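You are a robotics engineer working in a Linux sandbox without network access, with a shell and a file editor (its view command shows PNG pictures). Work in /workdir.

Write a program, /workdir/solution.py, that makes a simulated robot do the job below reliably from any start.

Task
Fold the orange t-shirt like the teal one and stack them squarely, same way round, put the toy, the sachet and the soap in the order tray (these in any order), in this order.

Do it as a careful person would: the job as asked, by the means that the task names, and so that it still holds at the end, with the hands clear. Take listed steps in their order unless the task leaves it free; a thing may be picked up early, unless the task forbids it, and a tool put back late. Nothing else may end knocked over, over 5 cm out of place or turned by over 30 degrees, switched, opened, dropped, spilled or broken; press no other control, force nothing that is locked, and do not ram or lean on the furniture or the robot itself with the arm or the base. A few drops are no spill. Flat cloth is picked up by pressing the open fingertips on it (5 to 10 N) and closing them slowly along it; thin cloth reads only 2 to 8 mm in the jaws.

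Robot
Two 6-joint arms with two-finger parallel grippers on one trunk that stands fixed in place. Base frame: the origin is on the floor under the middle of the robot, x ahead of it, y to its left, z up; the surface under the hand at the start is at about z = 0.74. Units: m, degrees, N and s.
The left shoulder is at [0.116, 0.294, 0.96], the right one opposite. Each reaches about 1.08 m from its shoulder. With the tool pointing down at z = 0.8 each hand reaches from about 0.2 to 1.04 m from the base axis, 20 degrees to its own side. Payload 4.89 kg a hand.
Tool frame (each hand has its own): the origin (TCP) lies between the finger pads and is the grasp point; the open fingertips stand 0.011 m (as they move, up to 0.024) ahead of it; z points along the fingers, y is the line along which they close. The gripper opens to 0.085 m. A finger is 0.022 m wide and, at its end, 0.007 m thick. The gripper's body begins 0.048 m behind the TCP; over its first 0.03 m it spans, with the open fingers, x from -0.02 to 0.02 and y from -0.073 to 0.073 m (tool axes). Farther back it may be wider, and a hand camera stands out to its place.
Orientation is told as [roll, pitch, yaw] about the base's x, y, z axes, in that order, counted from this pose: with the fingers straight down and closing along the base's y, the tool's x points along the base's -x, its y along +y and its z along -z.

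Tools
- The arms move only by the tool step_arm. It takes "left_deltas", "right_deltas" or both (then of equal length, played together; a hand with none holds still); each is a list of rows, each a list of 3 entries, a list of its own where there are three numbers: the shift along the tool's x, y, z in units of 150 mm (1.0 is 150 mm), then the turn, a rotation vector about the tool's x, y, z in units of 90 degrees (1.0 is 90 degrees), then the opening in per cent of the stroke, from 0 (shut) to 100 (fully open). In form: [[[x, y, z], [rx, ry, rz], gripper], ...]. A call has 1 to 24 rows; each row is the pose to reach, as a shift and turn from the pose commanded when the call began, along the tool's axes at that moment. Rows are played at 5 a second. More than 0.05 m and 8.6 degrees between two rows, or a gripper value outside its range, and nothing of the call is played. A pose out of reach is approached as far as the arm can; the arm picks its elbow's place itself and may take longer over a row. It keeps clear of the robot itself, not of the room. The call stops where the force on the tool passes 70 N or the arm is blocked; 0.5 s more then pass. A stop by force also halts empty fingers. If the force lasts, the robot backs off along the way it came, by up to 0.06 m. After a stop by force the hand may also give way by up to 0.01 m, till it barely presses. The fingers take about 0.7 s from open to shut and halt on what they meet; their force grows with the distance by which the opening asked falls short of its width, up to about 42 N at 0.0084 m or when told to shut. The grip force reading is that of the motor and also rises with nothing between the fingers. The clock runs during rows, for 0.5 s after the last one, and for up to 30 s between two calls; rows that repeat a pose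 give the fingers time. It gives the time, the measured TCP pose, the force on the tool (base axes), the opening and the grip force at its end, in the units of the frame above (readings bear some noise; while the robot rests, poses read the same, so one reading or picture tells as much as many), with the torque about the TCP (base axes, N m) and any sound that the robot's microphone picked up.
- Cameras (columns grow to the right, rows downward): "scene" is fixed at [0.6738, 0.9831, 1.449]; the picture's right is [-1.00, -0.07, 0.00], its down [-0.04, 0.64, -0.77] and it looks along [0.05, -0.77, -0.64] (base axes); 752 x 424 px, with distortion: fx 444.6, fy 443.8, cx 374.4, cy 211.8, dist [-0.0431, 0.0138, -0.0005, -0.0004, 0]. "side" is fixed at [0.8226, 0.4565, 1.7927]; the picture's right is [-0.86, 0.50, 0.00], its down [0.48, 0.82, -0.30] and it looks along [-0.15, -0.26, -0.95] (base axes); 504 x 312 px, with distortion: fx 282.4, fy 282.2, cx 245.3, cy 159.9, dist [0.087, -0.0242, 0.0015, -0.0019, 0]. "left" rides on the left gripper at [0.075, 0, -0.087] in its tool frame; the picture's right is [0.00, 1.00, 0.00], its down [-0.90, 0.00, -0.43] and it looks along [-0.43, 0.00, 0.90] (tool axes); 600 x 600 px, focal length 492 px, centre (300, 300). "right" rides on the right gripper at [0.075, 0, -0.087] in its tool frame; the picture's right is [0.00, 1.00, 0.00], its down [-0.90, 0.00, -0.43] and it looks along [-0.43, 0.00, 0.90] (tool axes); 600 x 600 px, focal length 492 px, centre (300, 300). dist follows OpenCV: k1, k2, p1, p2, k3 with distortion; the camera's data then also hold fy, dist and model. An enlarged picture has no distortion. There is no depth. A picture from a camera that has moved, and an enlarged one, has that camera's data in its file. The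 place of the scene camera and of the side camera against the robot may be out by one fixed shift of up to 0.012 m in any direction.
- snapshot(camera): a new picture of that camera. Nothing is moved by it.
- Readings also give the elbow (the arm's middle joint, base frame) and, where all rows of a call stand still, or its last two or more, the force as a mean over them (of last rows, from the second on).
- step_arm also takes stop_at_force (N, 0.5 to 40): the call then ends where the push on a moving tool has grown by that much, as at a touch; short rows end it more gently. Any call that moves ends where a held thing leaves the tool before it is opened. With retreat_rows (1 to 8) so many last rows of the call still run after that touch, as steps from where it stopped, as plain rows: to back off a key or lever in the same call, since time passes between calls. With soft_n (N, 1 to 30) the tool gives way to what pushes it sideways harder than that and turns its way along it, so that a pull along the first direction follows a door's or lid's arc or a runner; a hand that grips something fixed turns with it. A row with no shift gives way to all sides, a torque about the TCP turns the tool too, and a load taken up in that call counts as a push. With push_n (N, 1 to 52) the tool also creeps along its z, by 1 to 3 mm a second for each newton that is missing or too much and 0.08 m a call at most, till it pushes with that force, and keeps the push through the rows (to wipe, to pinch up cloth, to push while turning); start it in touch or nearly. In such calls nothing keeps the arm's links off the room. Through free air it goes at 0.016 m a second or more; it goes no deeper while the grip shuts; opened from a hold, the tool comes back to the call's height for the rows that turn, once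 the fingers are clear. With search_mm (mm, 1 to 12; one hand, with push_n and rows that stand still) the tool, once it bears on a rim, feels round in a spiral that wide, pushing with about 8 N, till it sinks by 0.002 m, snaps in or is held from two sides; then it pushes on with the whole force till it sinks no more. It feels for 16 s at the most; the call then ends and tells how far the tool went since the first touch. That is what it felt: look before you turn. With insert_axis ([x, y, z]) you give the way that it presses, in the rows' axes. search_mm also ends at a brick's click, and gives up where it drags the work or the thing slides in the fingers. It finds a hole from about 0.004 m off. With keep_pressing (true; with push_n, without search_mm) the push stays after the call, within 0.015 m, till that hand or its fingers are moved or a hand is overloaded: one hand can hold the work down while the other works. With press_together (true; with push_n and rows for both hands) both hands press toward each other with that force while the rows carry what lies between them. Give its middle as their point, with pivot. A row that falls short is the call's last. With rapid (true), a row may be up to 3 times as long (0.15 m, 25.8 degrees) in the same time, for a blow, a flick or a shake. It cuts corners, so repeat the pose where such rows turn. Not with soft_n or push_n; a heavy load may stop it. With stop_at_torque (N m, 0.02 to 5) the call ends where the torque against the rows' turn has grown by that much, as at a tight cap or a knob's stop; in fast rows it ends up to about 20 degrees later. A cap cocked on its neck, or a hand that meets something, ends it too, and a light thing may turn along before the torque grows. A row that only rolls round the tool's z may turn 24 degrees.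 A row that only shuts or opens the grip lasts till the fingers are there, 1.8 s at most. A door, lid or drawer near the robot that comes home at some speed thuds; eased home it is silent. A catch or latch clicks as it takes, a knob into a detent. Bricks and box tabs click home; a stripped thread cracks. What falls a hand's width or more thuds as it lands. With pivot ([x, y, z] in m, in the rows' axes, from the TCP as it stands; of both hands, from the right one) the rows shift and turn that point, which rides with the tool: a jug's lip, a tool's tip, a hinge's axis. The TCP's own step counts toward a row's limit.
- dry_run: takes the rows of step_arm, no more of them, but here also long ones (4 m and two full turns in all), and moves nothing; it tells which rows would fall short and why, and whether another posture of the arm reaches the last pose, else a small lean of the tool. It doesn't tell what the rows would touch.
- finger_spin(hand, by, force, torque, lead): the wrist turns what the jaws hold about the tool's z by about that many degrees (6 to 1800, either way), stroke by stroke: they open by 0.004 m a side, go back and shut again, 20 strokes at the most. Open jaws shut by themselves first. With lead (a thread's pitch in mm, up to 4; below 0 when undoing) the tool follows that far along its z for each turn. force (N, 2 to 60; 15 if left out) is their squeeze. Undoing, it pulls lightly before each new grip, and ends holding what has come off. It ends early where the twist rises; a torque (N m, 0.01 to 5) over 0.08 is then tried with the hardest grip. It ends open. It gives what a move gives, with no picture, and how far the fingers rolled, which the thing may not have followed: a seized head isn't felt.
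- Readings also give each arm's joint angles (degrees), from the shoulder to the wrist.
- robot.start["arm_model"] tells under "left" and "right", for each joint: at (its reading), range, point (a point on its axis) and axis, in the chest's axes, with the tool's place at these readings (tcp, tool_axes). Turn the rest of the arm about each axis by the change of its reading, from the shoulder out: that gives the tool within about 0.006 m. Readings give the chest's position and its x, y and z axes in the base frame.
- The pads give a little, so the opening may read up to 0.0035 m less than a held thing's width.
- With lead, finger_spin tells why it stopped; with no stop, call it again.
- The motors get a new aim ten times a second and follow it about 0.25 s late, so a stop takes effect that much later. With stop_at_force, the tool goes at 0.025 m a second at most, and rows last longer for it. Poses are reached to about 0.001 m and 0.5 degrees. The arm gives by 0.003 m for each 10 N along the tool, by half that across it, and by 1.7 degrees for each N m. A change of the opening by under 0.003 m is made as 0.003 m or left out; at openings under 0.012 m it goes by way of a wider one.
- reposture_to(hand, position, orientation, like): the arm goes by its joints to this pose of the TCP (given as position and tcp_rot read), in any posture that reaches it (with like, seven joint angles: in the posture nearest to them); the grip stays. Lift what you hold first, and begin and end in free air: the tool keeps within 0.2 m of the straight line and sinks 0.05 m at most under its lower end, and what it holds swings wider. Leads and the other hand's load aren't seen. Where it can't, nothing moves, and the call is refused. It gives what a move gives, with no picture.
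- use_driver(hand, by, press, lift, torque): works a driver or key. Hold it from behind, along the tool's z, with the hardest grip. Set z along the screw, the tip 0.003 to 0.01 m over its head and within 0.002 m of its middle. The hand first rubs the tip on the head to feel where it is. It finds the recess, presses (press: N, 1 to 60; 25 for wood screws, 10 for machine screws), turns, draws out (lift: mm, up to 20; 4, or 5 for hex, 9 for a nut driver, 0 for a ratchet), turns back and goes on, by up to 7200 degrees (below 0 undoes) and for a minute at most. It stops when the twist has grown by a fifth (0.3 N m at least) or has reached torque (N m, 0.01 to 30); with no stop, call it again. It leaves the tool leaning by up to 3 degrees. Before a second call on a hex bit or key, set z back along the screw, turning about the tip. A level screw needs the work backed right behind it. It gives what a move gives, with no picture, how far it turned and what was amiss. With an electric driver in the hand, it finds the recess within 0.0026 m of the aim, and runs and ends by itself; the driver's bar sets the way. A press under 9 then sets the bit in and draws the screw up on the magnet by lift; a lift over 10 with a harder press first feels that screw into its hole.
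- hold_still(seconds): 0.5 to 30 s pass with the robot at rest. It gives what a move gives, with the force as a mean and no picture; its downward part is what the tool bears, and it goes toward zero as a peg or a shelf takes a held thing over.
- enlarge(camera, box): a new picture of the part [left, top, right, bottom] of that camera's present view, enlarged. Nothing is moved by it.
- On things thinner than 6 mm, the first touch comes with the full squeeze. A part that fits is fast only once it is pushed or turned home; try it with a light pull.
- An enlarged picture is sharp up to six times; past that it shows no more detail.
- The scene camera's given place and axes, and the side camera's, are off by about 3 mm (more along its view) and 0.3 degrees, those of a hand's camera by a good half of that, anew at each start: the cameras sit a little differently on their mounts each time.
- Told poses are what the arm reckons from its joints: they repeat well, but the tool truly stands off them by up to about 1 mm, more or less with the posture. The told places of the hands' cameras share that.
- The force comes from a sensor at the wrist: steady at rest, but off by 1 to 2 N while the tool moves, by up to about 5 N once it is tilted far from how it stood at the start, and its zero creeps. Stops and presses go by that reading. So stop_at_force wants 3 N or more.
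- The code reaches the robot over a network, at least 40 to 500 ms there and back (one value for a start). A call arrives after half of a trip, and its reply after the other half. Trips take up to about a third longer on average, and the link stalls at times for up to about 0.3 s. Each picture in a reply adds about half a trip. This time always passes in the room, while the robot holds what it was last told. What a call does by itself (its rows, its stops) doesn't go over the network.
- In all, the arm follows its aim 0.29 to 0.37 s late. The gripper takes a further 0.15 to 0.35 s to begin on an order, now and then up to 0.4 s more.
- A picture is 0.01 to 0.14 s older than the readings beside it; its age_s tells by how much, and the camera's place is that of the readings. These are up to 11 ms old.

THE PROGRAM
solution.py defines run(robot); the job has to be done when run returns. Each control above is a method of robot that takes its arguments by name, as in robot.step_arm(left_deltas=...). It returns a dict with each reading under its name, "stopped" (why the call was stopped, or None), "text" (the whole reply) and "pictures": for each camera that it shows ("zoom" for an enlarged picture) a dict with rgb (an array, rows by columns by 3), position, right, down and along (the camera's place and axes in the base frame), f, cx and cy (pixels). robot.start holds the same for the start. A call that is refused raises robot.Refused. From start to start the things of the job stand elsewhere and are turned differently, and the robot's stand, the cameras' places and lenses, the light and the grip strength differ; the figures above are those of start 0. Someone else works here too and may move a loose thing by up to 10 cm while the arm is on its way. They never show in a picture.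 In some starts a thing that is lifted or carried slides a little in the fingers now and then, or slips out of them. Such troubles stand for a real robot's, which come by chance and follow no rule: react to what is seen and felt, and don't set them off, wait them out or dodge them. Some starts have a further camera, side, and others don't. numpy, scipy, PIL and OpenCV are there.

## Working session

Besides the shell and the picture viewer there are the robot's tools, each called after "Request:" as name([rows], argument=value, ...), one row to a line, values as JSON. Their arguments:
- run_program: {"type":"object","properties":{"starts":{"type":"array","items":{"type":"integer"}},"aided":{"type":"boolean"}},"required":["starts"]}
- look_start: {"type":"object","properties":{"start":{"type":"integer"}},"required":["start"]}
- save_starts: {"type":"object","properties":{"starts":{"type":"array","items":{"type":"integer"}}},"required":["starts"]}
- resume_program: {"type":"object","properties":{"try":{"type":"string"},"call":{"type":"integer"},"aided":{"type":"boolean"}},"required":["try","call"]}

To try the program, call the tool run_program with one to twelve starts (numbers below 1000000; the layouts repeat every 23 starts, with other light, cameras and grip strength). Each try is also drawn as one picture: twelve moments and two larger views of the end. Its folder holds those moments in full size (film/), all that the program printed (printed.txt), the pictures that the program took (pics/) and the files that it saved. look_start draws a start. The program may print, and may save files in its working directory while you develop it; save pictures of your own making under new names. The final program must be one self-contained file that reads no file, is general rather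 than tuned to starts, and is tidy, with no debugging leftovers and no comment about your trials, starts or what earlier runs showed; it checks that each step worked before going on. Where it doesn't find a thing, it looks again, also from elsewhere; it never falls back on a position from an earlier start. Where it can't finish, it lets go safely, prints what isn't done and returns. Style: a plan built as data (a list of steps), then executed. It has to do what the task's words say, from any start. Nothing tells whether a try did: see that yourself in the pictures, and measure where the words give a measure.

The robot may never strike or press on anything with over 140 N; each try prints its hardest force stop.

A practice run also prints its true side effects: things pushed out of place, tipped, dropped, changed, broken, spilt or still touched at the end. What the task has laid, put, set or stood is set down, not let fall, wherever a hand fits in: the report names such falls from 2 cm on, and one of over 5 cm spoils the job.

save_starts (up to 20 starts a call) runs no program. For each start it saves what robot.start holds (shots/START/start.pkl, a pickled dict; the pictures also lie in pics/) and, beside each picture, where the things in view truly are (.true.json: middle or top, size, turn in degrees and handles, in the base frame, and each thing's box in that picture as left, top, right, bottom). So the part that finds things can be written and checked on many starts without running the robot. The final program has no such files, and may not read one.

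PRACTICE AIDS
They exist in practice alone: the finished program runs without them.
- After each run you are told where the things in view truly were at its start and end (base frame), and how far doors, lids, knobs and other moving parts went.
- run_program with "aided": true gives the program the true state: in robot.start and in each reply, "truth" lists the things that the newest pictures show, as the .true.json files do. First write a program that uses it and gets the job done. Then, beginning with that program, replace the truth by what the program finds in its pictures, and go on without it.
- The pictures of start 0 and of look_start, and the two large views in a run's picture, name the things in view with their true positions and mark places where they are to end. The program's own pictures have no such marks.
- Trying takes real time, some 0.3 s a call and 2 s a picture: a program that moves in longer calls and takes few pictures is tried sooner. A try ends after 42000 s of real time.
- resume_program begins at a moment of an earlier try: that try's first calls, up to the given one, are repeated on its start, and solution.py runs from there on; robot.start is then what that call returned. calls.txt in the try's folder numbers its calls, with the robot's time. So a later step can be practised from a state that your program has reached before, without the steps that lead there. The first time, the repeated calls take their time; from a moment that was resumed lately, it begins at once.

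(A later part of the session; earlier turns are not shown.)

```bash
cd /workdir; cat solution.py | sed -n 1,520p
```

```text
"""Folds the orange t-shirt, stacks it on the teal one, and puts the soap, the sachet and the toy in the order tray."""

import itertools
import math
from collections import namedtuple
from functools import partial

import cv2
import numpy as np
from scipy import ndimage, optimize
from scipy.spatial.transform import Rotation

HANDS = ("left", "right")
SIDE = {"left": 1.0, "right": -1.0}
OTHER = {"left": "right", "right": "left"}
DOWN = np.diag([-1.0, 1.0, -1.0])
UP = np.array([0.0, 0.0, 1.0])
TABLE = 0.74
STROKE = 0.085
MIN_STRETCH, MAX_STRETCH = 0.2, 0.808
ROW_STEP, ROW_SWING = 0.046, 7.8


class Trouble(Exception):
    """A step could not be done."""


# ---------------------------------------------------------------- geometry

def vec(*values):
    return np.array(values, float)


def at(xy, z):
    return vec(xy[0], xy[1], z)


def unit(v):
    return np.asarray(v, float) / max(np.linalg.norm(v), 1e-9)


def way(degrees):
    return vec(math.cos(math.radians(degrees)), math.sin(math.radians(degrees)))


def bearing(v):
    return math.degrees(math.atan2(v[1], v[0]))


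def wrap(degrees, period=360.0):
    return (degrees + period / 2) % period - period / 2


def across(v):
    return vec(-v[1], v[0])


def tipped(yaw, lean):
    """Tool axes (for many, too): fingers down, turned by yaw, then tipped along a level vector of degrees."""
    yaw, lean = np.asarray(yaw, float), np.asarray(lean, float)
    tip = Rotation.from_rotvec(lean[..., [1, 0, 0]] * vec(1, -1, 0), degrees=True)
    return (tip * Rotation.from_rotvec(yaw[..., None] * UP, degrees=True)).as_matrix() @ DOWN


def tool(yaw=0.0, pitch=0.0):
    return tipped(yaw, pitch * way(yaw))


def tips_ahead(opening):
    """How far the fingertips stand ahead of the TCP at an opening given in per cent."""
    swing = 0.0376 - STROKE * (1 - opening / 100) / 2
    return math.sqrt(0.0571 ** 2 - swing ** 2) - 0.0325


def tcp_over(tips, axes, opening):
    """TCP position that centres the fingertips on a point, with their lowest edge at its height."""
    sag = 0.009 * np.abs(axes[..., 2, 0]) + (STROKE * opening / 200 + 0.003) * np.abs(axes[..., 2, 1])
    return tips - tips_ahead(opening) * axes[..., 2] + np.asarray(sag)[..., None] * UP


def shoulder(hand):
    return vec(0.06, 0.42 * SIDE[hand], 0.96)


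def outward(hand, position):
    return bearing(position[:2] - shoulder(hand)[:2])


class Posture:
    """How an arm stands for each of a number of tool poses: whether it reaches, and balls that cover it."""

    UPPER_ARM, FOREARM = 0.425, 0.392
    RADII = np.array([0.014, 0.02, 0.026] * 2 + [0.03] * 2 + [0.045] * 4 + [0.047] * 3 + [0.046, 0.05, 0.055] + [0.06] * 4)

    def __init__(self, hand, position, axes, opening=100.0):
        position, axes, side = np.reshape(position, (-1, 3)), np.reshape(axes, (-1, 3, 3)), SIDE[hand]
        wrist = position - 0.242 * axes[..., 2] - shoulder(hand)
        angle = np.arctan2(wrist[:, 1], wrist[:, 0]) + side * np.arcsin(0.134 / np.maximum(np.hypot(*wrist.T[:2]), 0.135))
        ahead = np.stack([np.cos(angle), np.sin(angle), 0 * angle], 1)
        outer = side * np.cross(UP, ahead)
        link = side * np.cross(axes[..., 2], outer)
        bend = np.linalg.norm(link, axis=1)
        joint = wrist - 0.1 * link / np.maximum(bend, 1e-6)[:, None]
        run, rise = np.sum(joint * ahead, 1), joint[:, 2]
        self.stretch = np.hypot(run, rise)
        self.roll = np.degrees(np.arctan2(np.sum(link * axes[..., 1], 1), -np.sum(link * axes[..., 0], 1)))
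        self.reached = (self.stretch > MIN_STRETCH) & (self.stretch <= MAX_STRETCH) & (bend > 0.5) & (np.abs(self.roll) < 168)

        cosine = (self.UPPER_ARM ** 2 + self.stretch ** 2 - self.FOREARM ** 2) / (2 * self.UPPER_ARM * self.stretch)
        slope = np.arctan2(rise, run) + np.arccos(np.clip(cosine, -1, 1))
        elbow = self.UPPER_ARM * (np.cos(slope)[:, None] * ahead + np.sin(slope)[:, None] * UP)
        arm = ([joint + shift * outer for shift in (-0.02, 0.06, 0.135)] +
               [(1 - part) * (joint + 0.134 * outer) + part * elbow - 0.007 * outer for part in (0.2, 0.45, 0.7, 1.0)] +
               [part * elbow - 0.138 * outer for part in (1.0, 0.7, 0.4)])
        half = STROKE * opening / 200
        finger = ((half + 0.004, 0.008), (half + 0.02, -0.028), (0.05, -0.063))
        gripper = np.array([(0, s * y, z) for s in (1, -1) for y, z in finger] +
                           [(0.075, y, -0.1) for y in (0.02, -0.02)] + [(0, 0, -back) for back in (0.1, 0.15, 0.2, 0.25)])
        self.balls = np.concatenate([position[:, None] + gripper @ axes.transpose(0, 2, 1),
                                     shoulder(hand) + np.stack(arm, 1)], 1)
        room = self.balls[..., 2] - self.RADII - TABLE
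        self.fits = self.reached & (np.hypot(*wrist.T[:2]) > 0.25) & (room[:, 6:8].min(1) > 0.014) & (room[:, 8:].min(1) > 0.04)


def gap_between(left, right):
    """Free distance between the two arms, given the balls of their postures."""
    squares = np.sum(left ** 2, -1)[..., :, None] + np.sum(right ** 2, -1)[..., None, :] - 2 * left @ np.swapaxes(right, -1, -2)
    return np.min(np.sqrt(np.maximum(squares, 0)) - Posture.RADII[:, None] - Posture.RADII, axis=(-1, -2))


def reaches(hand, position, axes):
    return Posture(hand, position, axes).reached[0]


def within_reach(hand, position, axes):
    """The position, shifted toward the shoulder or away from it as far as the arm needs."""
    for _ in range(3):
        stretch = Posture(hand, position, axes).stretch[0]
        excess = stretch - np.clip(stretch, MIN_STRETCH - 0.003, MAX_STRETCH + 0.003)
        position = position - excess * at(way(outward(hand, position)), 0.0)
    return position


def wrist_turn(hand, start, goal):
    """Rotation vector from one pose to another, the way round that the wrist allows."""
    turn = Rotation.from_matrix(start[1].T @ goal[1]).as_rotvec()
    roll = np.diff(Posture(hand, [start[0], goal[0]], [start[1], goal[1]]).roll)[0]
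    if abs(turn[2]) > 0.5 and abs(roll - math.degrees(turn[2])) > 180:
        return turn - 2 * math.pi * unit(turn)
    return turn


# ---------------------------------------------------------------- arms

class Arms:
    """Moves the two hands through base-frame waypoints (position, axes, opening)."""

    def __init__(self, robot):
        self.robot = robot
        self.position, self.axes, self.width, self.force = {}, {}, {}, {}
        self.read(robot.start)
        self.opening = {h: 0.0 if self.width[h] < 0.02 else min(100.0, 100 * self.width[h] / STROKE) for h in HANDS}

    def read(self, reply):
        self.reply = reply
        for h in HANDS:
            self.position[h] = np.array(reply[h + "_position"], float)
            self.axes[h] = Rotation.from_euler("xyz", reply[h + "_tcp_rot"], degrees=True).as_matrix() @ DOWN
            self.width[h] = reply[h + "_width"]
            self.force[h] = np.array(reply[h + "_contact_force"], float)

    def pose(self, hand):
        return self.position[hand], self.axes[hand], self.opening[hand]

    def row(self, hand, pose):
        own = self.axes[hand].T
        shift = own @ (pose[0] - self.position[hand]) / 0.15
        turn = Rotation.from_matrix(own @ pose[1]).as_rotvec(degrees=True) / 90
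        return [shift.tolist(), turn.tolist(), float(np.clip(pose[2], 0, 100))]

    def rows_through(self, routes, step, swing):
        """Poses row by row. The hands pass their waypoints together; a fourth entry asks for so many rows."""
        now = {h: self.pose(h) for h in routes}
        poses = {h: [] for h in routes}
        for k in range(max(map(len, routes.values()))):
            count, goal, turn = 1, {}, {}
            for h, route in routes.items():
                point = (tuple(route[k]) if k < len(route) else ()) + (None,) * 4
                goal[h] = tuple(old if new is None else new for old, new in zip(now[h], point))
                turn[h] = wrist_turn(h, now[h], goal[h])
                count = max(count, point[3] or 1, math.ceil(np.linalg.norm(goal[h][0] - now[h][0]) / step),
                            math.ceil(math.degrees(np.linalg.norm(turn[h])) / swing))
            for h in routes:
                for part in np.arange(1, count + 1) / count:
                    axes = now[h][1] @ Rotation.from_rotvec(part * turn[h]).as_matrix()
                    last = poses[h][-1][0] if poses[h] else self.position[h]
                    shift = within_reach(h, now[h][0] + part * (goal[h][0] - now[h][0]), axes) - last
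                    position = last + unit(shift) * min(np.linalg.norm(shift), max(step, ROW_STEP) + 0.003)
                    poses[h].append((position, axes, now[h][2] + part * (goal[h][2] - now[h][2])))
            now = goal
        return poses

    def move(self, routes, step=ROW_STEP, swing=ROW_SWING, **options):
        """Plays the routes; returns why the robot stopped early, or None."""
        poses = self.rows_through(routes, step, swing)
        if step > ROW_STEP or swing > ROW_SWING:
            options["rapid"] = True
        total = len(next(iter(poses.values())))
        size = math.ceil(total / math.ceil(total / 24))
        for first in range(0, total, size):
            part = {h: rows[first:first + size] for h, rows in poses.items()}
            deltas = {h + "_deltas": [self.row(h, pose) for pose in rows] for h, rows in part.items()}
            self.read(self.robot.step_arm(**deltas, **options))
            if self.reply["stopped"]:
                return self.reply["stopped"]
            for h, rows in part.items():
                self.opening[h] = rows[-1][2]
            if any(np.linalg.norm(self.position[h] - rows[-1][0]) > 0.035 for h, rows in part.items()):
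                return "the arm fell short"
        return None

    def hurry(self, routes):
        """Moves empty hands quickly through free air: together, or one after the other where they would meet."""
        parts = [routes]
        if len(routes) == 2:
            poses = self.rows_through(routes, 0.05, 11.0)
            left, right = (Posture(h, *zip(*(pose[:2] for pose in [self.pose(h)] + poses[h]))).balls for h in HANDS)
            gaps = gap_between(left[:, None], right[None])
            least = [np.diagonal(gaps).min(), min(gaps[:, 0].min(), gaps[-1].min()), min(gaps[0].min(), gaps[:, -1].min())]
            orders = [parts] + [[{h: routes[h]} for h in hands] for hands in (HANDS, HANDS[::-1])]
            parts = orders[int(np.argmax(np.minimum(least, 0.02)))]
        for part in parts:
            why = self.move(part, step=0.10, swing=22.0)
            if why:
                return why
        return None

    def settle(self):
        """Lets a hanging thing stop swinging."""
        self.read(self.robot.hold_still(seconds=1.0))

    def picture(self, camera):
        return self.robot.snapshot(camera=camera)["pictures"][camera]


# ---------------------------------------------------------------- pictures

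def project(picture, points):
    """Pixel columns, rows and depths of base-frame points."""
    offset = np.asarray(points, np.float32) - picture["position"].astype(np.float32)
    depth = offset @ picture["along"].astype(np.float32)
    x, y = (offset @ picture[k].astype(np.float32) / np.maximum(depth, 1e-3) for k in ("right", "down"))
    if "dist" in picture:
        k1, k2, p1, p2, k3 = picture["dist"]
        r2 = np.minimum(x * x + y * y, 2.0)
        gain = 1 + r2 * (k1 + r2 * (k2 + r2 * k3))
        x, y = (x * gain + 2 * p1 * x * y + p2 * (r2 + 2 * x * x), y * gain + p1 * (r2 + 2 * y * y) + 2 * p2 * x * y)
    return picture["cx"] + picture["f"] * x, picture["cy"] + picture.get("fy", picture["f"]) * y, depth


class Grid:
    """A level raster over the table: rows run along x, columns along y."""

    def __init__(self, low, high, cell):
        self.low, self.cell = vec(*low), cell
        self.shape = tuple(int((b - a) / cell) for a, b in zip(low, high))
        self.xy = (self.low + cell * np.stack(np.indices(self.shape), -1)).astype(np.float32)

    def index(self, points):
        return (np.asarray(points) - self.low) / self.cell

    def place(self, indices):
        return self.low + self.cell * np.asarray(indices, float)

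    def view(self, picture, z, image=None):
        """The picture (or an image of its size) as it falls on the plane at height z, and where it covers."""
        image = picture["rgb"] if image is None else image
        u, v, depth = project(picture, np.dstack([self.xy, np.full(self.shape, z, np.float32)]))
        seen = (depth > 0.02) & (u > 1) & (v > 1) & (u < image.shape[1] - 1) & (v < image.shape[0] - 1)
        u, v = (np.where(seen, c - 0.5, -9).astype(np.float32) for c in (u, v))
        return cv2.remap(image, u, v, cv2.INTER_LINEAR), seen


# Hue range in degrees, least saturation and least brightness (0 to 1).
COLOURS = {
    "orange": (13, 35, 0.42, 0.08),
    "teal": (160, 200, 0.33, 0.12),
    "toy": (-16, 10, 0.50, 0.12),
    "soap": (115, 160, 0.35, 0.12),
    "sachet": (245, 295, 0.25, 0.12),
    "tray": (39, 64, 0.50, 0.12),
}


def coloured(rgb, name):
    low, high, saturation, brightness = COLOURS[name]
    hsv = cv2.cvtColor(cv2.GaussianBlur(rgb.astype(np.float32) / 255, (0, 0), 0.8), cv2.COLOR_RGB2HSV)
    return ((hsv[..., 0] - low) % 360 <= high - low) & (hsv[..., 1] > saturation) & (hsv[..., 2] > brightness)


def disc(radius):
    size = 2 * max(1, int(round(radius))) + 1
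    return cv2.getStructuringElement(cv2.MORPH_ELLIPSE, (size, size))


def morph(mask, operation, radius):
    return cv2.morphologyEx(mask.astype(np.uint8), operation, disc(radius)) > 0


def largest(mask):
    labels, count = ndimage.label(mask)
    if count == 0:
        return mask
    return labels == 1 + np.argmax(np.bincount(labels.ravel())[1:])


def outline(grid, mask):
    contours, _ = cv2.findContours(mask.astype(np.uint8), cv2.RETR_EXTERNAL, cv2.CHAIN_APPROX_NONE)
    return grid.place(max(contours, key=len)[:, 0, ::-1])


# ---------------------------------------------------------------- solid things in pictures

PILE_TOP = TABLE + 0.04
PILE_HALF = vec(0.122, 0.1075)

# Length and width of a thing, and the heights over the table between which its colour shows.
SHAPES = {
    "teal": (0.235, 0.210, 0.027, 0.035),
    "tray": (0.150, 0.150, 0.003, 0.035),
    "toy": (0.068, 0.031, 0.008, 0.014),
    "sachet": (0.060, 0.042, 0.004, 0.014),
    "soap": (0.062, 0.038, 0.002, 0.021),
}


class Box:
    """The rectangle round a footprint."""

    def __init__(self, points):
        centre, size, angle = cv2.minAreaRect(np.asarray(points, np.float32))
        self.centre, self.length, self.width = vec(*centre), max(size), min(size)
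        self.yaw = wrap(angle if size[0] >= size[1] else angle + 90, 180)

    def corners(self):
        along, aside = way(self.yaw) * self.length / 2, across(way(self.yaw)) * self.width / 2
        return self.centre + np.array([along + aside, along - aside, -along - aside, -along + aside])

    def misfit(self, name):
        length, width = SHAPES[name][:2]
        return max(abs(self.length / length - 1), abs(self.width / width - 1))


def cast(picture, pixels, z):
    """Where the rays through these pixels of a hand camera meet the plane at height z."""
    x, y = (pixels[:, 0] - picture["cx"]) / picture["f"], (pixels[:, 1] - picture["cy"]) / picture["f"]
    rays = picture["along"] + x[:, None] * picture["right"] + y[:, None] * picture["down"]
    reach = (z - picture["position"][2]) / np.minimum(rays[:, 2], -0.05)
    return (picture["position"] + reach[:, None] * rays)[:, :2].astype(np.float32)


def find_box(picture, name, tolerance, base=TABLE):
    """The patch of a thing's colour whose footprint comes closest to its size, or None."""
    gap = 0.007 * picture["f"] / (picture["position"][2] - base)
    mask = morph(morph(coloured(picture["rgb"], name), cv2.MORPH_OPEN, 1), cv2.MORPH_CLOSE, gap)
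    boxes = []
    for contour in cv2.findContours(mask.astype(np.uint8), cv2.RETR_EXTERNAL, cv2.CHAIN_APPROX_SIMPLE)[0]:
        if cv2.contourArea(contour) > 60:
            pixels = cv2.convexHull(contour)[:, 0] + 0.5
            low, high = (cv2.convexHull(1000 * cast(picture, pixels, base + z)) for z in SHAPES[name][2:])
            area, footprint = cv2.intersectConvexConvex(low, high)
            if area > 0:
                boxes.append(Box(footprint[:, 0] / 1000))
    best = min(boxes, key=lambda box: box.misfit(name), default=None)
    return best if best and best.misfit(name) < tolerance else None


def collar_marks(picture, box, heading):
    """How strongly the seams of a collar show at that end of the teal shirt."""
    grid = Grid(box.centre - 0.15, box.centre + 0.15, 0.001)
    rgb, _ = grid.view(picture, PILE_TOP)
    shade = np.log(rgb.max(2).astype(np.float32) + 8)
    lines = cv2.GaussianBlur(shade, (0, 0), 5) - cv2.GaussianBlur(shade, (0, 0), 1.5)
    run, aside = (grid.xy - box.centre) @ way(heading), (grid.xy - box.centre) @ across(way(heading))
    patch = morph(coloured(rgb, "teal"), cv2.MORPH_ERODE, 12) & (run > 0.04) & (run < 0.088) & (np.abs(aside) < 0.055)
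    return np.sqrt(np.mean(lines[patch] ** 2)) if patch.any() else 0.0


# ---------------------------------------------------------------- cloth in pictures

class Tip:
    """A pointed corner of the cloth's outline."""

    def __init__(self, point, out, quality, index):
        self.point, self.out, self.quality, self.index = point, out, quality, index


class Cloth:
    """The shirt as one picture shows it, drawn on a level raster."""

    STEP = 0.002

    def __init__(self, picture, grid, z):
        self.grid = grid
        self.rgb, self.seen = grid.view(picture, z)
        share, _ = grid.view(picture, z, coloured(picture["rgb"], "orange").astype(np.float32))
        self.plain = largest(morph(share > 0.5, cv2.MORPH_OPEN, 0.002 / grid.cell))
        self.mask = ndimage.binary_fill_holes(morph(self.plain, cv2.MORPH_CLOSE, 0.002 / grid.cell))
        self.area = self.mask.sum() * grid.cell ** 2
        self.rim = self.even_rim() if self.area > 2e-4 else None

    def even_rim(self):
        """The outline, counter-clockwise and evenly spaced."""
        rim = ndimage.gaussian_filter1d(outline(self.grid, self.mask), 1.5, axis=0, mode="wrap")
        if cv2.contourArea(rim.astype(np.float32), oriented=True) < 0:
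            rim = rim[::-1]
        rim = np.vstack([rim, rim[:1]])
        run = np.concatenate([[0], np.cumsum(np.linalg.norm(np.diff(rim, axis=0), axis=1))])
        return np.stack([np.interp(np.arange(0, run[-1], self.STEP), run, c) for c in rim.T], 1)

    def creases(self):
        """How steeply the shading changes, per centimetre, inside the cloth."""
        inside = morph(self.plain, cv2.MORPH_ERODE, 0.003 / self.grid.cell).astype(np.float32)
        sigma = 0.003 / self.grid.cell
        shade = np.log(self.rgb[..., 0].astype(np.float32) + 8)
        shade = cv2.GaussianBlur(shade * inside, (0, 0), sigma) / (cv2.GaussianBlur(inside, (0, 0), sigma) + 1e-6)
        return np.hypot(*np.gradient(shade)) * 0.01 / self.grid.cell, inside > 0

    def tips(self, arm=10):
        """Corners of the outline; crisp corners of smooth cloth get the best quality."""
        rim, count = self.rim, len(self.rim)
        ahead, behind = np.roll(rim, -arm, 0) - rim, np.roll(rim, arm, 0) - rim
        angle = np.degrees(np.arctan2(ahead[:, 0] * behind[:, 1] - ahead[:, 1] * behind[:, 0],
                                      np.sum(ahead * behind, 1))) % 360
        steep, inside = self.creases()
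        found = []
        for i in np.flatnonzero((angle == ndimage.minimum_filter1d(angle, 2 * arm + 1, mode="wrap")) & (angle < 135)):
            sides = [rim[(i + s * np.arange(2, arm + 1)) % count] for s in (1, -1)]
            ways = [unit(side[-1] - side[0]) for side in sides]
            opening = math.degrees(math.acos(np.clip(ways[0] @ ways[1], -1, 1)))
            out = -unit(unit(ahead[i]) + unit(behind[i]))
            close = rim[(i + np.arange(-3, 4)) % count]
            point = close[np.argmax(close @ out)]
            near = inside & (np.linalg.norm(self.grid.xy - (point - 0.01 * out), axis=2) < 0.022)
            rough = np.sqrt(np.mean(steep[near] ** 2)) if near.any() else 1.0
            quality = np.clip((135 - opening) / 40, 0, 1) * np.clip(1.25 - 4 * rough, 0.15, 1)
            found.append(Tip(point, out, quality, i))
        return found

    def is_cut_off(self):
        """Whether the cloth runs out of the picture."""
        return np.any(morph(self.mask, cv2.MORPH_DILATE, 2) & ~self.seen)

    def print_area(self):
        """Area of the picture on the shirt's front that shows."""
        holes = morph(self.mask & ~self.plain, cv2.MORPH_OPEN, 0.002 / self.grid.cell)
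        return holes.sum() * self.grid.cell ** 2

    def overhang(self, a, b):
        """How far the cloth reaches past the line through two points, on its lesser side."""
        beyond = (self.rim - a) @ across(unit(b - a))
        return max(0.0, min(beyond.max(), -beyond.min()))

    def follow(self, tip, sense, length):
        """The outline from a tip on, in one sense, for a length."""
        return self.rim[(tip.index + sense * np.arange(int(length / self.STEP) + 1)) % len(self.rim)]

    def between(self, a, b):
        """Sense and length of the shorter way along the outline from one tip to another."""
        steps = (b.index - a.index + len(self.rim) // 2) % len(self.rim) - len(self.rim) // 2
        return (1 if steps > 0 else -1), abs(steps) * self.STEP

    def profile(self, tip, sense, length):
        """Run along, and depth inside, the chord of a stretch of the outline."""
        path = self.follow(tip, sense, length) - tip.point
        along = unit(path[-1])
        return path @ along, path @ across(along) * sense

    def is_flank(self, cuff, hem):
        """Whether the outline runs from a cuff's upper corner along cuff and side seam to the hem's corner."""
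        span = np.linalg.norm(hem.point - cuff.point)
        sense, length = self.between(cuff, hem)
        if not 0.30 < span < 0.41 or length > 1.4 * span or self.overhang(cuff.point, hem.point) > 0.03:
            return False
        run, depth = self.profile(cuff, sense, length)
        sleeve, armpit, body = (run > 0.03) & (run < 0.075), (run > 0.06) & (run < 0.17), run > span - 0.08
        notch = depth[armpit].max()
        return (max(depth[sleeve].min() + 0.02, depth[body].max() + 0.012, depth.max() - 0.004, 0.035) < notch < 0.12
                and depth[run > 0.17].min() > -0.012)

    def is_shoulders(self, cuff, collar):
        """Whether the outline runs from a cuff's upper corner over shoulder and neck to the far collar point."""
        span = np.linalg.norm(collar.point - cuff.point)
        sense, length = self.between(cuff, collar)
        if not 0.26 < span < 0.37 or not 0.30 < length < 0.43:
            return False
        run, depth = self.profile(cuff, sense, 0.18)
        if run[-1] < 0.165 or depth.max() > 0.007:
            return False
        _, bulge = self.profile(cuff, sense, length)
        _, armpit = self.profile(cuff, -sense, 0.24)
        _, neck = self.profile(collar, -sense, 0.115)
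        return bulge.min() < -0.02 and armpit[10:85].max() > 0.018 and neck.max() > 0.0075

    def collar(self, toward):
        """The two collar points at the end that faces a direction, or None."""
        hull = np.sort(cv2.convexHull(self.rim.astype(np.float32), returnPoints=False)[:, 0])
        for i, j in zip(hull, np.roll(hull, -1)):
            chord = self.rim[j] - self.rim[i]
            notch = (self.rim[np.arange(i, i + (j - i) % len(self.rim)) % len(self.rim)] - self.rim[i]) @ across(unit(chord))
            if 0.07 < np.linalg.norm(chord) < 0.145 and -across(unit(chord)) @ toward > 0.9 and 0.006 < notch.max() < 0.04:
                return self.rim[[i, j]]
        return None

    def side(self, origin, along, out, start, end):
        """The straight line that best follows one side: a point of it, its direction, and how far the side strays."""
        run, reach = (self.rim - origin) @ along, (self.rim - origin) @ out
        marks = np.arange(start, end, 0.005)
        found = np.array([(t, reach[np.abs(run - t) < 0.004].max()) for t in marks if np.any(np.abs(run - t) < 0.004)])
        if len(found) < max(3, len(marks) // 2):
```

```bash
cd /workdir; for s in 43 149 40 144; do echo == $s; cat runs/019_start$s/printed.txt | head -60; ls runs/019_start$s/pics | wc -l; done; ls -l --time-style=full-iso runs | tail -26; diff src_018/f_fold.py src_019/f_fold.py; diff src_018/e_open.py src_019/e_open.py; diff src_018/h_plan.py src_019/h_plan.py
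```

```text
== 43
lay the orange shirt on its front and fold its far side in: a side of the shirt is not where it should be
not done: lay the orange shirt on its front and fold its far side in; fold its near side in; fold it in half; stack it on the teal shirt
284
== 149
fold it in half: a side of the shirt is not where it should be
fold its near side in: a side of the shirt is not where it should be
lay the orange shirt on its front and fold its far side in: a side of the shirt is not where it should be
fold it in half: a side of the shirt is not where it should be
fold its near side in: a side of the shirt is not where it should be
lay the orange shirt on its front and fold its far side in: a side of the shirt is not where it should be
not done: lay the orange shirt on its front and fold its far side in; fold its near side in; fold it in half; stack it on the teal shirt
280
== 40
fold it in half: a side of the shirt is not where it should be
fold its near side in: a side of the shirt is not where it should be
lay the orange shirt on its front and fold its far side in: a side of the shirt is not where it should be
all done
172
== 144
all done
94
drwxr-xr-x 4 agent agent 4096 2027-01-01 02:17:55.927032030 +0000 017_start124
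drwxr-xr-x 4 agent agent 4096 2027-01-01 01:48:05.851112420 +0000 017_start125
drwxr-xr-x 4 agent agent 4096 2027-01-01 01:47:57.751112784 +0000 017_start126
drwxr-xr-x 4 agent agent 4096 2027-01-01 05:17:15.874548813 +0000 018_start12
drwxr-xr-x 4 agent agent 4096 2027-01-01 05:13:04.070560121 +0000 018_start13
drwxr-xr-x 4 agent agent 4096 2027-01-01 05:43:12.730478896 +0000 018_start14
drwxr-xr-x 4 agent agent 4096 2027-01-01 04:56:29.862604770 +0000 018_start15
drwxr-xr-x 4 agent agent 4096 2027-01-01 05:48:52.550463635 +0000 018_start16
drwxr-xr-x 4 agent agent 4096 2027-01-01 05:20:36.326539811 +0000 018_start17
drwxr-xr-x 4 agent agent 4096 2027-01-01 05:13:43.166558365 +0000 018_start18
drwxr-xr-x 4 agent agent 4096 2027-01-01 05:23:53.446530958 +0000 018_start19
drwxr-xr-x 4 agent agent 4096 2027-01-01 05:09:50.702568805 +0000 018_start20
drwxr-xr-x 4 agent agent 4096 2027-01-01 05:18:54.066544403 +0000 018_start21
drwxr-xr-x 4 agent agent 4096 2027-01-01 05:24:16.254529934 +0000 018_start22
drwxr-xr-x 4 agent agent 4096 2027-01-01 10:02:00.477781562 +0000 019_start138
drwxr-xr-x 4 agent agent 4096 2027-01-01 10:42:46.289671724 +0000 019_start139
drwxr-xr-x 4 agent agent 4096 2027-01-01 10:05:01.909773414 +0000 019_start144
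drwxr-xr-x 4 agent agent 4096 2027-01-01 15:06:17.210875414 +0000 019_start149
drwxr-xr-x 4 agent agent 4096 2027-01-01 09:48:05.429819063 +0000 019_start35
drwxr-xr-x 4 agent agent 4096 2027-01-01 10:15:44.645744550 +0000 019_start37
drwxr-xr-x 4 agent agent 4096 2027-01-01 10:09:32.049761283 +0000 019_start38
drwxr-xr-x 4 agent agent 4096 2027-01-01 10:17:55.625738668 +0000 019_start39
drwxr-xr-x 4 agent agent 4096 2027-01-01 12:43:55.419259017 +0000 019_start40
drwxr-xr-x 4 agent agent 4096 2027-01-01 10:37:55.293684792 +0000 019_start42
drwxr-xr-x 4 agent agent 4096 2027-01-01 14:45:39.434931002 +0000 019_start43
drwxr-xr-x 4 agent agent 4096 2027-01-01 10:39:13.829681265 +0000 019_start45
6c6
< HEM_BEYOND = 0.014
---
> HEM_BEYOND = 0.032      # what the collar gains on the hem when the packet is turned over
7a8
> EDGE_LIMIT, STICK_OUT_LIMIT = 0.025, 0.015
122c123
<     return lies_square(job, 0.014, LENGTH / 2, 2 * FOLD_HALF + 0.008)
---
>     return lies_square(job, 0.014, (LENGTH + HEM_BEYOND) / 2, 2 * FOLD_HALF + 0.008)
139c140
<     """Takes the strip by its hem and lays the hem on the collar."""
---
>     """Takes the strip by its hem and lays the hem over the collar."""
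157c158,159
<     cloth, frame = job.cloth, job.frame
---
>     cloth, length = job.cloth, job.length - HEM_BEYOND / 2
>     frame = Frame(job.frame.place((length - job.length) / 2, 0.0), job.frame.along, job.frame.out)
163c165
<     hang = job.length / 2 - fold
---
>     hang = length / 2 - fold
173c175,176
<     target, job.near_pile = Frame(pile.place(min(lead, 0.0) - 0.003, -0.001), pile.along, pile.out), True
---
>     target = Frame(pile.place(min(lead, 0.0) - 0.003, -0.002), pile.along, pile.out)
>     job.near_pile, job.leeway = True, 1.0
183c186
<     """Whether the shirt covers the pile edge to edge, with the picture on its front showing."""
---
>     """Whether the shirt covers the pile edge to edge, with nothing sticking out and the picture on its front showing."""
193,195c196,199
<     log("STACKED run", run.min(), run.max(), "reach", reach.min(), reach.max(), "size", edges.sum(0), "border", border, "middle", middle, job.arms.picture("scene")["f"])
<     return (np.abs(edges - PILE_HALF).max() < 0.025 and np.abs(edges.sum(0) - 2 * PILE_HALF).max() < 0.025
<             and border > 0.72 and 0.55 < middle < 0.9)
---
>     jutting = max(cloth.sticks_out(way(bearing(job.pile.along) + turn)) for turn in (0, 90, 180, 270))
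>     log("STACKED jut", jutting, "run", run.min(), run.max(), "reach", reach.min(), reach.max(), "size", edges.sum(0), "border", border, "middle", middle, job.arms.picture("scene")["f"])
>     return (max(np.abs(edges - PILE_HALF).max(), np.abs(edges.sum(0) - 2 * PILE_HALF).max()) < EDGE_LIMIT
>             and max((edges - PILE_HALF).max(), jutting) < STICK_OUT_LIMIT and border > 0.72 and 0.55 < middle < 0.9)
229c229
<     run = {cuff_hand: CUFF_RUN + 0.002, hem_hand: 0.011}
---
>     run, taut = {cuff_hand: CUFF_RUN + 0.002, hem_hand: 0.016}, {cuff_hand: 0.005, hem_hand: -0.01}
232c232
<     flat = {h: frame.place(run[h], flap[h]) + vec(0.0, 0.005 * SIDE[h]) for h in HANDS}
---
>     flat = {h: frame.place(run[h] + taut[h], flap[h]) for h in HANDS}
```

```bash
cd /workdir; cat src/e_open.py src/h_plan.py
```

```text
# ---------------------------------------------------------------- opening the shirt

# The shirt's pattern: how far its points lie from the middle line, and how far from the hem.
LENGTH = 0.465
HEM_HALF, CUFF_HALF = 0.173, 0.264
CUFF_RUN = 0.355
FLANK_SLANT, SHOULDER_SLANT = 14.3, 18.0
FOLD_HALF = 0.097
DRAG_SKEW = 9.0
WORK = Grid((0.15, -0.85), (1.3, 0.35), 0.001)


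class Frame:
    """Axes on the table: the run goes along the shirt toward its collar, the reach across it."""

    def __init__(self, origin, along, out):
        self.origin, self.along, self.out = origin, along, out

    def place(self, run, reach):
        return self.origin + run * self.along + reach * self.out

    def read(self, points):
        return (points - self.origin) @ self.along, (points - self.origin) @ self.out


def park(job, hand):
    """A route to where a hand is out of the other's way."""
    return clear_of_table(job.arms, hand) + [(vec(job.near + 0.04, job.left - 0.12 + 0.3 * SIDE[hand], 1.09), tool(), 100)]


def find_pile(job):
    """Measures where the teal shirt lies and which way its collar points."""
    box, picture = measure(job.arms, "teal", 0.5, job.pile.origin if job.pile else None)
    heading = max((box.yaw + turn for turn in (0, 90, 180, 270)),
                  key=lambda heading: collar_marks(picture, box, heading) + 0.005 * math.cos(math.radians(heading)))
    job.pile = Frame(box.centre, way(heading), across(way(heading)))
    log("PILE", box.centre, heading)
    return box


def find_room(job):
    """Marks out the free part of the table, to the right of the pile."""
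    job.arms.hurry({"right": park(job, "right")})
    front, right = find_pile(job).corners().min(0)
    job.edge, job.near, job.left = front - 0.03, np.clip(front + 0.01, 0.48, 0.64), min(right - 0.06, 0.12)


def look_at_shirt(job, height=0.003):
    """The whole shirt as the right hand sees it from high up."""
    arms, aim = job.arms, vec(min(job.near + 0.05, 0.62), job.left - 0.28)
    others = [aim + vec(0.0, -0.3), aim + vec(-0.12, 0.15)]
    for _ in range(4):
        arms.hurry({"right": clear_of_table(arms, "right") + [(at(aim, TABLE + 0.59), tool(), 100)], "left": park(job, "left")})
        cloth = Cloth(arms.picture("right"), WORK, TABLE + height)
        if cloth.area < 0.008:
            aim = others.pop(0) if others else aim
        elif cloth.area > 0.05 and abs(cloth.middle()[1] - aim[1]) > 0.09 and -0.6 < cloth.middle()[1] < 0.0:
            aim = vec(aim[0], cloth.middle()[1])
        else:
            break
    if cloth.area < 0.008:
        raise Trouble("the orange shirt is nowhere to be seen")
    log("LOOK area", cloth.area, "print", cloth.print_area() * 1e4)
    return cloth


def look_at_heap(job, cloth):
    """A closer look, for a shirt that lies in a heap."""
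    tips = at(cloth.middle() - vec(0.04, 0.0), TABLE + 0.29)
    axes = next((axes for axes in (tipped(0.0, lean * way(outward("right", tips))) for lean in np.arange(0.0, 40.0, 2.5))
                 if reaches("right", tips, axes)), None)
    if axes is None:
        return cloth
    job.arms.hurry({"right": [(tips + 0.02 * UP, axes, 100)], "left": [(vec(0.55, 0.42, 1.08),)]})
    closer = Cloth(job.arms.picture("right"), WORK, TABLE + 0.003)
    return closer if closer.area > 0.6 * cloth.area and not closer.is_cut_off() else cloth


def look_at_pile(job):
    """What the left hand sees of the orange shirt on the pile and round it."""
    arms, centre = job.arms, job.pile.origin
    arms.hurry({"right": [(arms.position["right"] + 0.04 * UP,)] + park(job, "right"),
                "left": [(arms.position["left"] + 0.04 * UP,), (np.maximum(arms.position["left"], (0.4, 0.3, TABLE + 0.28)),)]})
    return Cloth(look_at(arms, centre, 0.5), Grid(centre - 0.25, centre + 0.25, 0.001), PILE_TOP + 0.014)


def lay_in_lane(job):
    """Lifts the cloth that the hands hold and lays it out on the free part of the table."""
    arms, hands = job.arms, holders(job.arms)
    for free in set(HANDS) - set(hands):
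        aside = vec(job.near + 0.05, 0.5 * SIDE[free] - 0.1, 1.1)
        arms.hurry({free: [(arms.position[free] + 0.05 * UP, None, 100), (aside, tool())]})
    span = np.linalg.norm((arms.position["left"] - arms.position["right"])[:2]) if len(hands) == 2 else 0.0
    yaws = {h: outward(h, arms.position[h]) + 9 * SIDE[h] - Posture(h, *arms.pose(h)).roll[0] for h in hands}
    upright = {h: UPRIGHT for h in hands}
    route = {h: [(at(arms.position[h], max(arms.position[h][2], TABLE + 0.3)),)] for h in hands}
    for x, height in ((job.near, 0.42), (min(job.near + 0.38, 0.9), 0.02)):
        tips = bar(vec(x, job.left - 0.25), height, 90, span)
        for h, chosen in holding({h: tips[h] for h in hands}, yaws, upright, upright).items():
            route[h].append(shut_at(tips[h], *chosen))
    arms.move(route, swing=14)


def fetch(job, cloth):
    """Pinches the shirt with one hand, away from its rim and from the pile's, and brings it to the free part of the table."""
    arms = job.arms
    run, reach = job.pile.read(cloth.grid.xy)
    off_rim = np.abs(np.maximum(np.abs(run) - PILE_HALF[0], np.abs(reach) - PILE_HALF[1]))
    inward = ndimage.distance_transform_edt(cloth.mask) * cloth.grid.cell
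    score = np.minimum(inward, 0.05) + np.minimum(off_rim, 0.04) + run / 100
    spot = cloth.grid.place(np.unravel_index(np.argmax(score * cloth.mask), score.shape))
    hand = "left" if spot[1] > 0 else "right"
    axes = tipped(*holding({hand: at(spot, TABLE)}, {hand: outward(hand, spot)}, {hand: UPRIGHT}, {hand: UPRIGHT})[hand])
    low = tcp_over(at(spot, TABLE), axes, 50.0)
    arms.hurry({hand: [(low + 0.11 * UP, axes, 50.0)], OTHER[hand]: park(job, OTHER[hand])})
    arms.move({hand: [(low,)]}, stop_at_force=5)
    arms.move({hand: [(None, None, 0.0, 6), (None, None, 0.0)]})
    if not holders(arms):
        raise Trouble("the fingers did not catch the cloth")
    lay_in_lane(job)
    open_hands(arms)


def just_tried(job, *tips):
    return sum(any(np.linalg.norm(tip.point - place) < 0.06 for place in job.tried) for tip in tips)


def keeps_face(cloth, left, right):
    """Whether the same face stays up when the cloth is dragged away from the robot by these two points."""
    return (cloth.grid.xy[cloth.mask].mean(0) - right) @ across(left - right) > 0


def front_is_up(cloth):
    """The picture on the front shows unless the cloth lies doubled over it."""
    return cloth.print_area() > 0.5e-4 or cloth.area < 0.125


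def flank_holds(job, cloth, tips, hand):
    """Cuff and hem corner of one side, the cuff for the given hand; first those that lay the shirt on its front."""
    def merit(pair):
        cuff, hem = pair
        return cuff.quality + hem.quality + 2 * (keeps_face(cloth, cuff.point, hem.point) != front_is_up(cloth))

    flanks = [(a, b) for a, b in itertools.permutations(tips, 2) if cloth.area > 0.10
              and min(a.quality, b.quality) > 0.15 and just_tried(job, a, b) < 2 and cloth.is_flank(a, b)]
    for cuff, hem in sorted(flanks, key=merit, reverse=True):
        yield "flank", hand, {hand: cuff, OTHER[hand]: hem}


def shoulder_holds(job, cloth, tips, hand):
    """A cuff, for the given hand, and the far collar point."""
    pairs = [(a, b) for a, b in itertools.permutations(tips, 2) if just_tried(job, a, b) < 2 and cloth.is_shoulders(a, b)]
    for cuff, collar in sorted(pairs, key=lambda pair: -pair[0].quality - pair[1].quality):
        yield "shoulders", hand, {hand: cuff, OTHER[hand]: collar}


def corner_holds(job, cloth, tips):
    """Any two corners: the crisper, the farther apart and the more on one side of the cloth, the better."""
    def merit(pair):
        a, b = pair
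        return (sum(min(t.quality, 0.45) / 0.45 for t in pair) + 5 * min(np.linalg.norm(a.point - b.point), 0.3)
                - 40 * cloth.area * cloth.overhang(a.point, b.point) - (0.0, 0.1, 1.0)[just_tried(job, a, b)]
                - abs(wrap(bearing(a.point - b.point) - 90)) / 600 - (a.point[0] + b.point[0]) / 4)

    pairs = [(a, b) for a, b in itertools.permutations(tips, 2) if np.linalg.norm(a.point - b.point) > 0.14]
    for left, right in sorted(pairs, key=merit, reverse=True):
        yield "corners", None, {"left": left, "right": right}


def choose_hold(job, cloth):
    """Pinches at the most useful pair of corners that the hands can take, and the way to lay the shirt out; or None."""
    tips = [tip for tip in cloth.tips() if tip.point[0] > job.edge]
    log("tips", [(np.round(t.point, 3).tolist(), round(float(t.quality), 2)) for t in tips])
    for kind, cuff_hand, corners in itertools.chain(
            flank_holds(job, cloth, tips, "left"),
            shoulder_holds(job, cloth, tips, "left"),
            shoulder_holds(job, cloth, tips, "right"),
            flank_holds(job, cloth, tips, "right"),
            corner_holds(job, cloth, tips)):
        pinches = {h: CornerPinch(corners[h].point, corners[h].out, 0.015, 40.0) for h in HANDS}
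        heading = heading_of(spots_of(pinches))
        if abs(heading - 90) > 120:
            continue
        if kind == "flank":
            slant = -FLANK_SLANT if keeps_face(cloth, corners["left"].point, corners["right"].point) else FLANK_SLANT
            turns = {h: 90 + SIDE[cuff_hand] * (slant - 6) - heading for h in HANDS}
            lay = partial(drape, turns=turns, cuff_hand=cuff_hand)
        else:
            turns = {h: wrap(90 * SIDE[h] - bearing(pinches[h].out)) for h in HANDS}
            lay = partial(spread, turns=turns, cuff_hand=cuff_hand)
        if plan_pinches(pinches, turns):
            log("HOLD", kind + str(cuff_hand)[0], [p.point.round(3).tolist() for p in pinches.values()], [round(p.yaw) for p in pinches.values()], turns)
            return pinches, lay
    return None


def spread(job, hold, turns, cuff_hand):
    """Lifts the shirt, draws it taut between the hands and lays it out away from the robot.

    A hand that holds a cuff stays behind the one at the collar, so that the body hangs and falls straight."""
    side = SIDE.get(cuff_hand, 0.0)
    depth, y = (0.43, job.left - 0.24 + 0.03 * side) if cuff_hand else (0.42, job.left - 0.30)
    end = vec(min(job.near + depth - 0.03, 0.97), y, TABLE + 0.011)
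    start = vec(end[0] - depth - 0.09, y, TABLE + depth)
    level, aslant = way(SHOULDER_SLANT * side)

    def station(part, span):
        up, ahead = way(90 * part)
        half = span / 2 * vec(-aslant * ahead, level, -aslant * up)
        return {h: start + part * (end - start) + SIDE[h] * half for h in HANDS}

    hold.swing_to(station(0.0, max(np.linalg.norm(hold.grips["left"] - hold.grips["right"]) - 0.02, 0.2)), turns, swing=14)
    hold.carry(station(0.0, 0.6), stop_at_force=3.5)
    span = np.linalg.norm(np.subtract(*hold.tips().values())) - 0.015
    log("taut", span)
    hold.carry(station(0.04, span), station(0.5, span), station(1.0, span))
    hold.let_go()
    job.tried = [tips[:2] for tips in station(1.0, span).values()]


def drape(job, hold, turns, cuff_hand):
    """Lays the shirt out by one side and brings that side back over it; with the collar to the left, that is the first fold.

    It is dragged aslant, toward its hem, so that the collar trails and comes to lie flat."""
    hem_hand, along = OTHER[cuff_hand], way(90 * SIDE[cuff_hand])
    frame = Frame(vec(job.near + FOLD_HALF + CUFF_HALF, job.left - 0.015 - LENGTH / 2) - LENGTH / 2 * along, along, way(0))
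    run, taut = {cuff_hand: CUFF_RUN + 0.002, hem_hand: 0.016}, {cuff_hand: 0.005, hem_hand: -0.01}
    flap = {cuff_hand: CUFF_HALF - FOLD_HALF - 0.014, hem_hand: HEM_HALF - FOLD_HALF - 0.011}
    laid = {cuff_hand: flap[cuff_hand] - 0.015, hem_hand: flap[hem_hand] - 0.002}
    flat = {h: frame.place(run[h] + taut[h], flap[h]) for h in HANDS}

    def dragged(height, short, skew=DRAG_SKEW):
        pull = way(-skew * SIDE[cuff_hand])
        higher = {h: (flat[h] - flat[cuff_hand]) @ pull for h in HANDS}
        return {h: at(flat[h] - (short + 0.6 * higher[h]) * pull, TABLE + height + higher[h]) for h in HANDS}

    def folded(part, height):
        return {h: at(frame.place(run[h], -part * laid[h]), TABLE + 0.013 + height * flap[h]) for h in HANDS}

    hold.swing_to(dragged(0.53, 0.66), turns, swing=14)
    hold.carry(dragged(0.40, 0.51), dragged(0.27, 0.32), dragged(0.14, 0.15), dragged(0.14, 0.11, 0.0))
    hold.carry(folded(0.0, 0.8), folded(0.55, 0.52), folded(0.9, 0.18), folded(1.0, 0.0), step=0.035)
    hold.let_go()
    job.tried = [tips[:2] for tips in folded(1.0, 0.0).values()]
    if cuff_hand == "left":
        job.frame, job.leeway = frame, job.leeway + 0.06


def lay_out(job):
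    """Takes the shirt by the best two corners that show and lays it out; by cuff and hem, that makes the first fold too."""
    job.frame = None
    if job.near_pile:
        cloth = look_at_pile(job)
        job.near_pile = np.sum(cloth.mask & (cloth.grid.xy[..., 1] > job.left + 0.04)) * cloth.grid.cell ** 2 > 0.003
        if job.near_pile:
            return fetch(job, cloth)
    cloth = look_at_shirt(job)
    chosen = choose_hold(job, look_at_heap(job, cloth) if cloth.area < 0.055 else cloth)
    if chosen is None:
        return fetch(job, cloth)
    pinches, lay = chosen
    job.tried = [pinch.point for pinch in pinches.values()]
    return lay(job, take(job.arms, pinches, 2))


# ---------------------------------------------------------------- the plan

Step = namedtuple("Step", "words act check needs_last tries")


class Job:
    """The arms, and what has been found out about the scene."""

    def __init__(self, robot):
        self.arms = Arms(robot)
        self.mishaps = (Trouble, robot.Refused)
        self.edge, self.near, self.left = 0.42, 0.48, 0.12      # the free part of the table, until it is measured
        self.pile = self.tray = self.cloth = self.frame = None
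        self.half = self.length = self.way_back = None
        self.tried, self.near_pile, self.leeway = [], False, 1.0


def build_plan():
    """The goods are gone through twice, since one may lie in the way of another."""
    shirt = [
        Step("find the teal shirt", find_room, lambda job: job.pile is not None, False, 3),
        Step("lay the orange shirt on its front and fold its far side in", lay_out, lies_ready, True, 24),
        Step("fold its near side in", fold_near_side, lies_as_strip, True, 5),
        Step("fold it in half", fold_in_half, lies_as_packet, True, 5),
        Step("stack it on the teal shirt", stack, lies_on_pile, True, 4),
    ]
    goods = [Step("put the %s in the tray" % name, partial(put_in_tray, name=name), partial(lies_in_tray, name=name), False, 5)
             for name in GOODS]
    return shirt + goods + goods


def let_go_safely(job):
    """Sets down whatever the hands hold and draws them back."""
    arms = job.arms
    try:
        if any(arms.position[h][2] > PILE_TOP + 0.06 for h in holders(arms)):
            lay_in_lane(job)
        elif squeezes(arms) and not holders(arms):
            put_back(job)
    except job.mishaps as trouble:
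        print("while letting go: %s" % trouble)
    open_hands(arms)


def worked(job, step):
    try:
        return step.check(job)
    except job.mishaps as trouble:
        print("%s: %s" % (step.words, trouble))
        log("CHECK", trouble)
        return False


def execute(job, plan):
    """Does and checks step after step; after a failure it goes on from the last result that holds. Returns what isn't done."""
    tries, done, index = [step.tries for step in plan], [False] * len(plan), 0
    while index < len(plan):
        step = plan[index]
        if tries[index] == 0 or step.needs_last and not done[index - 1]:
            index += 1
            continue
        tries[index] -= 1
        log("STEP", index, step.words)
        try:
            step.act(job)
        except job.mishaps as trouble:
            print("%s: %s" % (step.words, trouble))
            log("TROUBLE", trouble)
            let_go_safely(job)
        done[index] = worked(job, step)
        if done[index]:
            index += 1
        elif tries[index]:
            while plan[index].needs_last and not worked(job, plan[index - 1]):
                index -= 1
                done[index] = False
    outcome = {step.words: finished for step, finished in zip(plan, done)}
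    return [words for words, finished in outcome.items() if not finished]


def run(robot):
    job = Job(robot)
    undone = execute(job, build_plan())
    job.arms.hurry({h: park(job, h) for h in HANDS})
    print("not done: " + "; ".join(undone) if undone else "all done")
```

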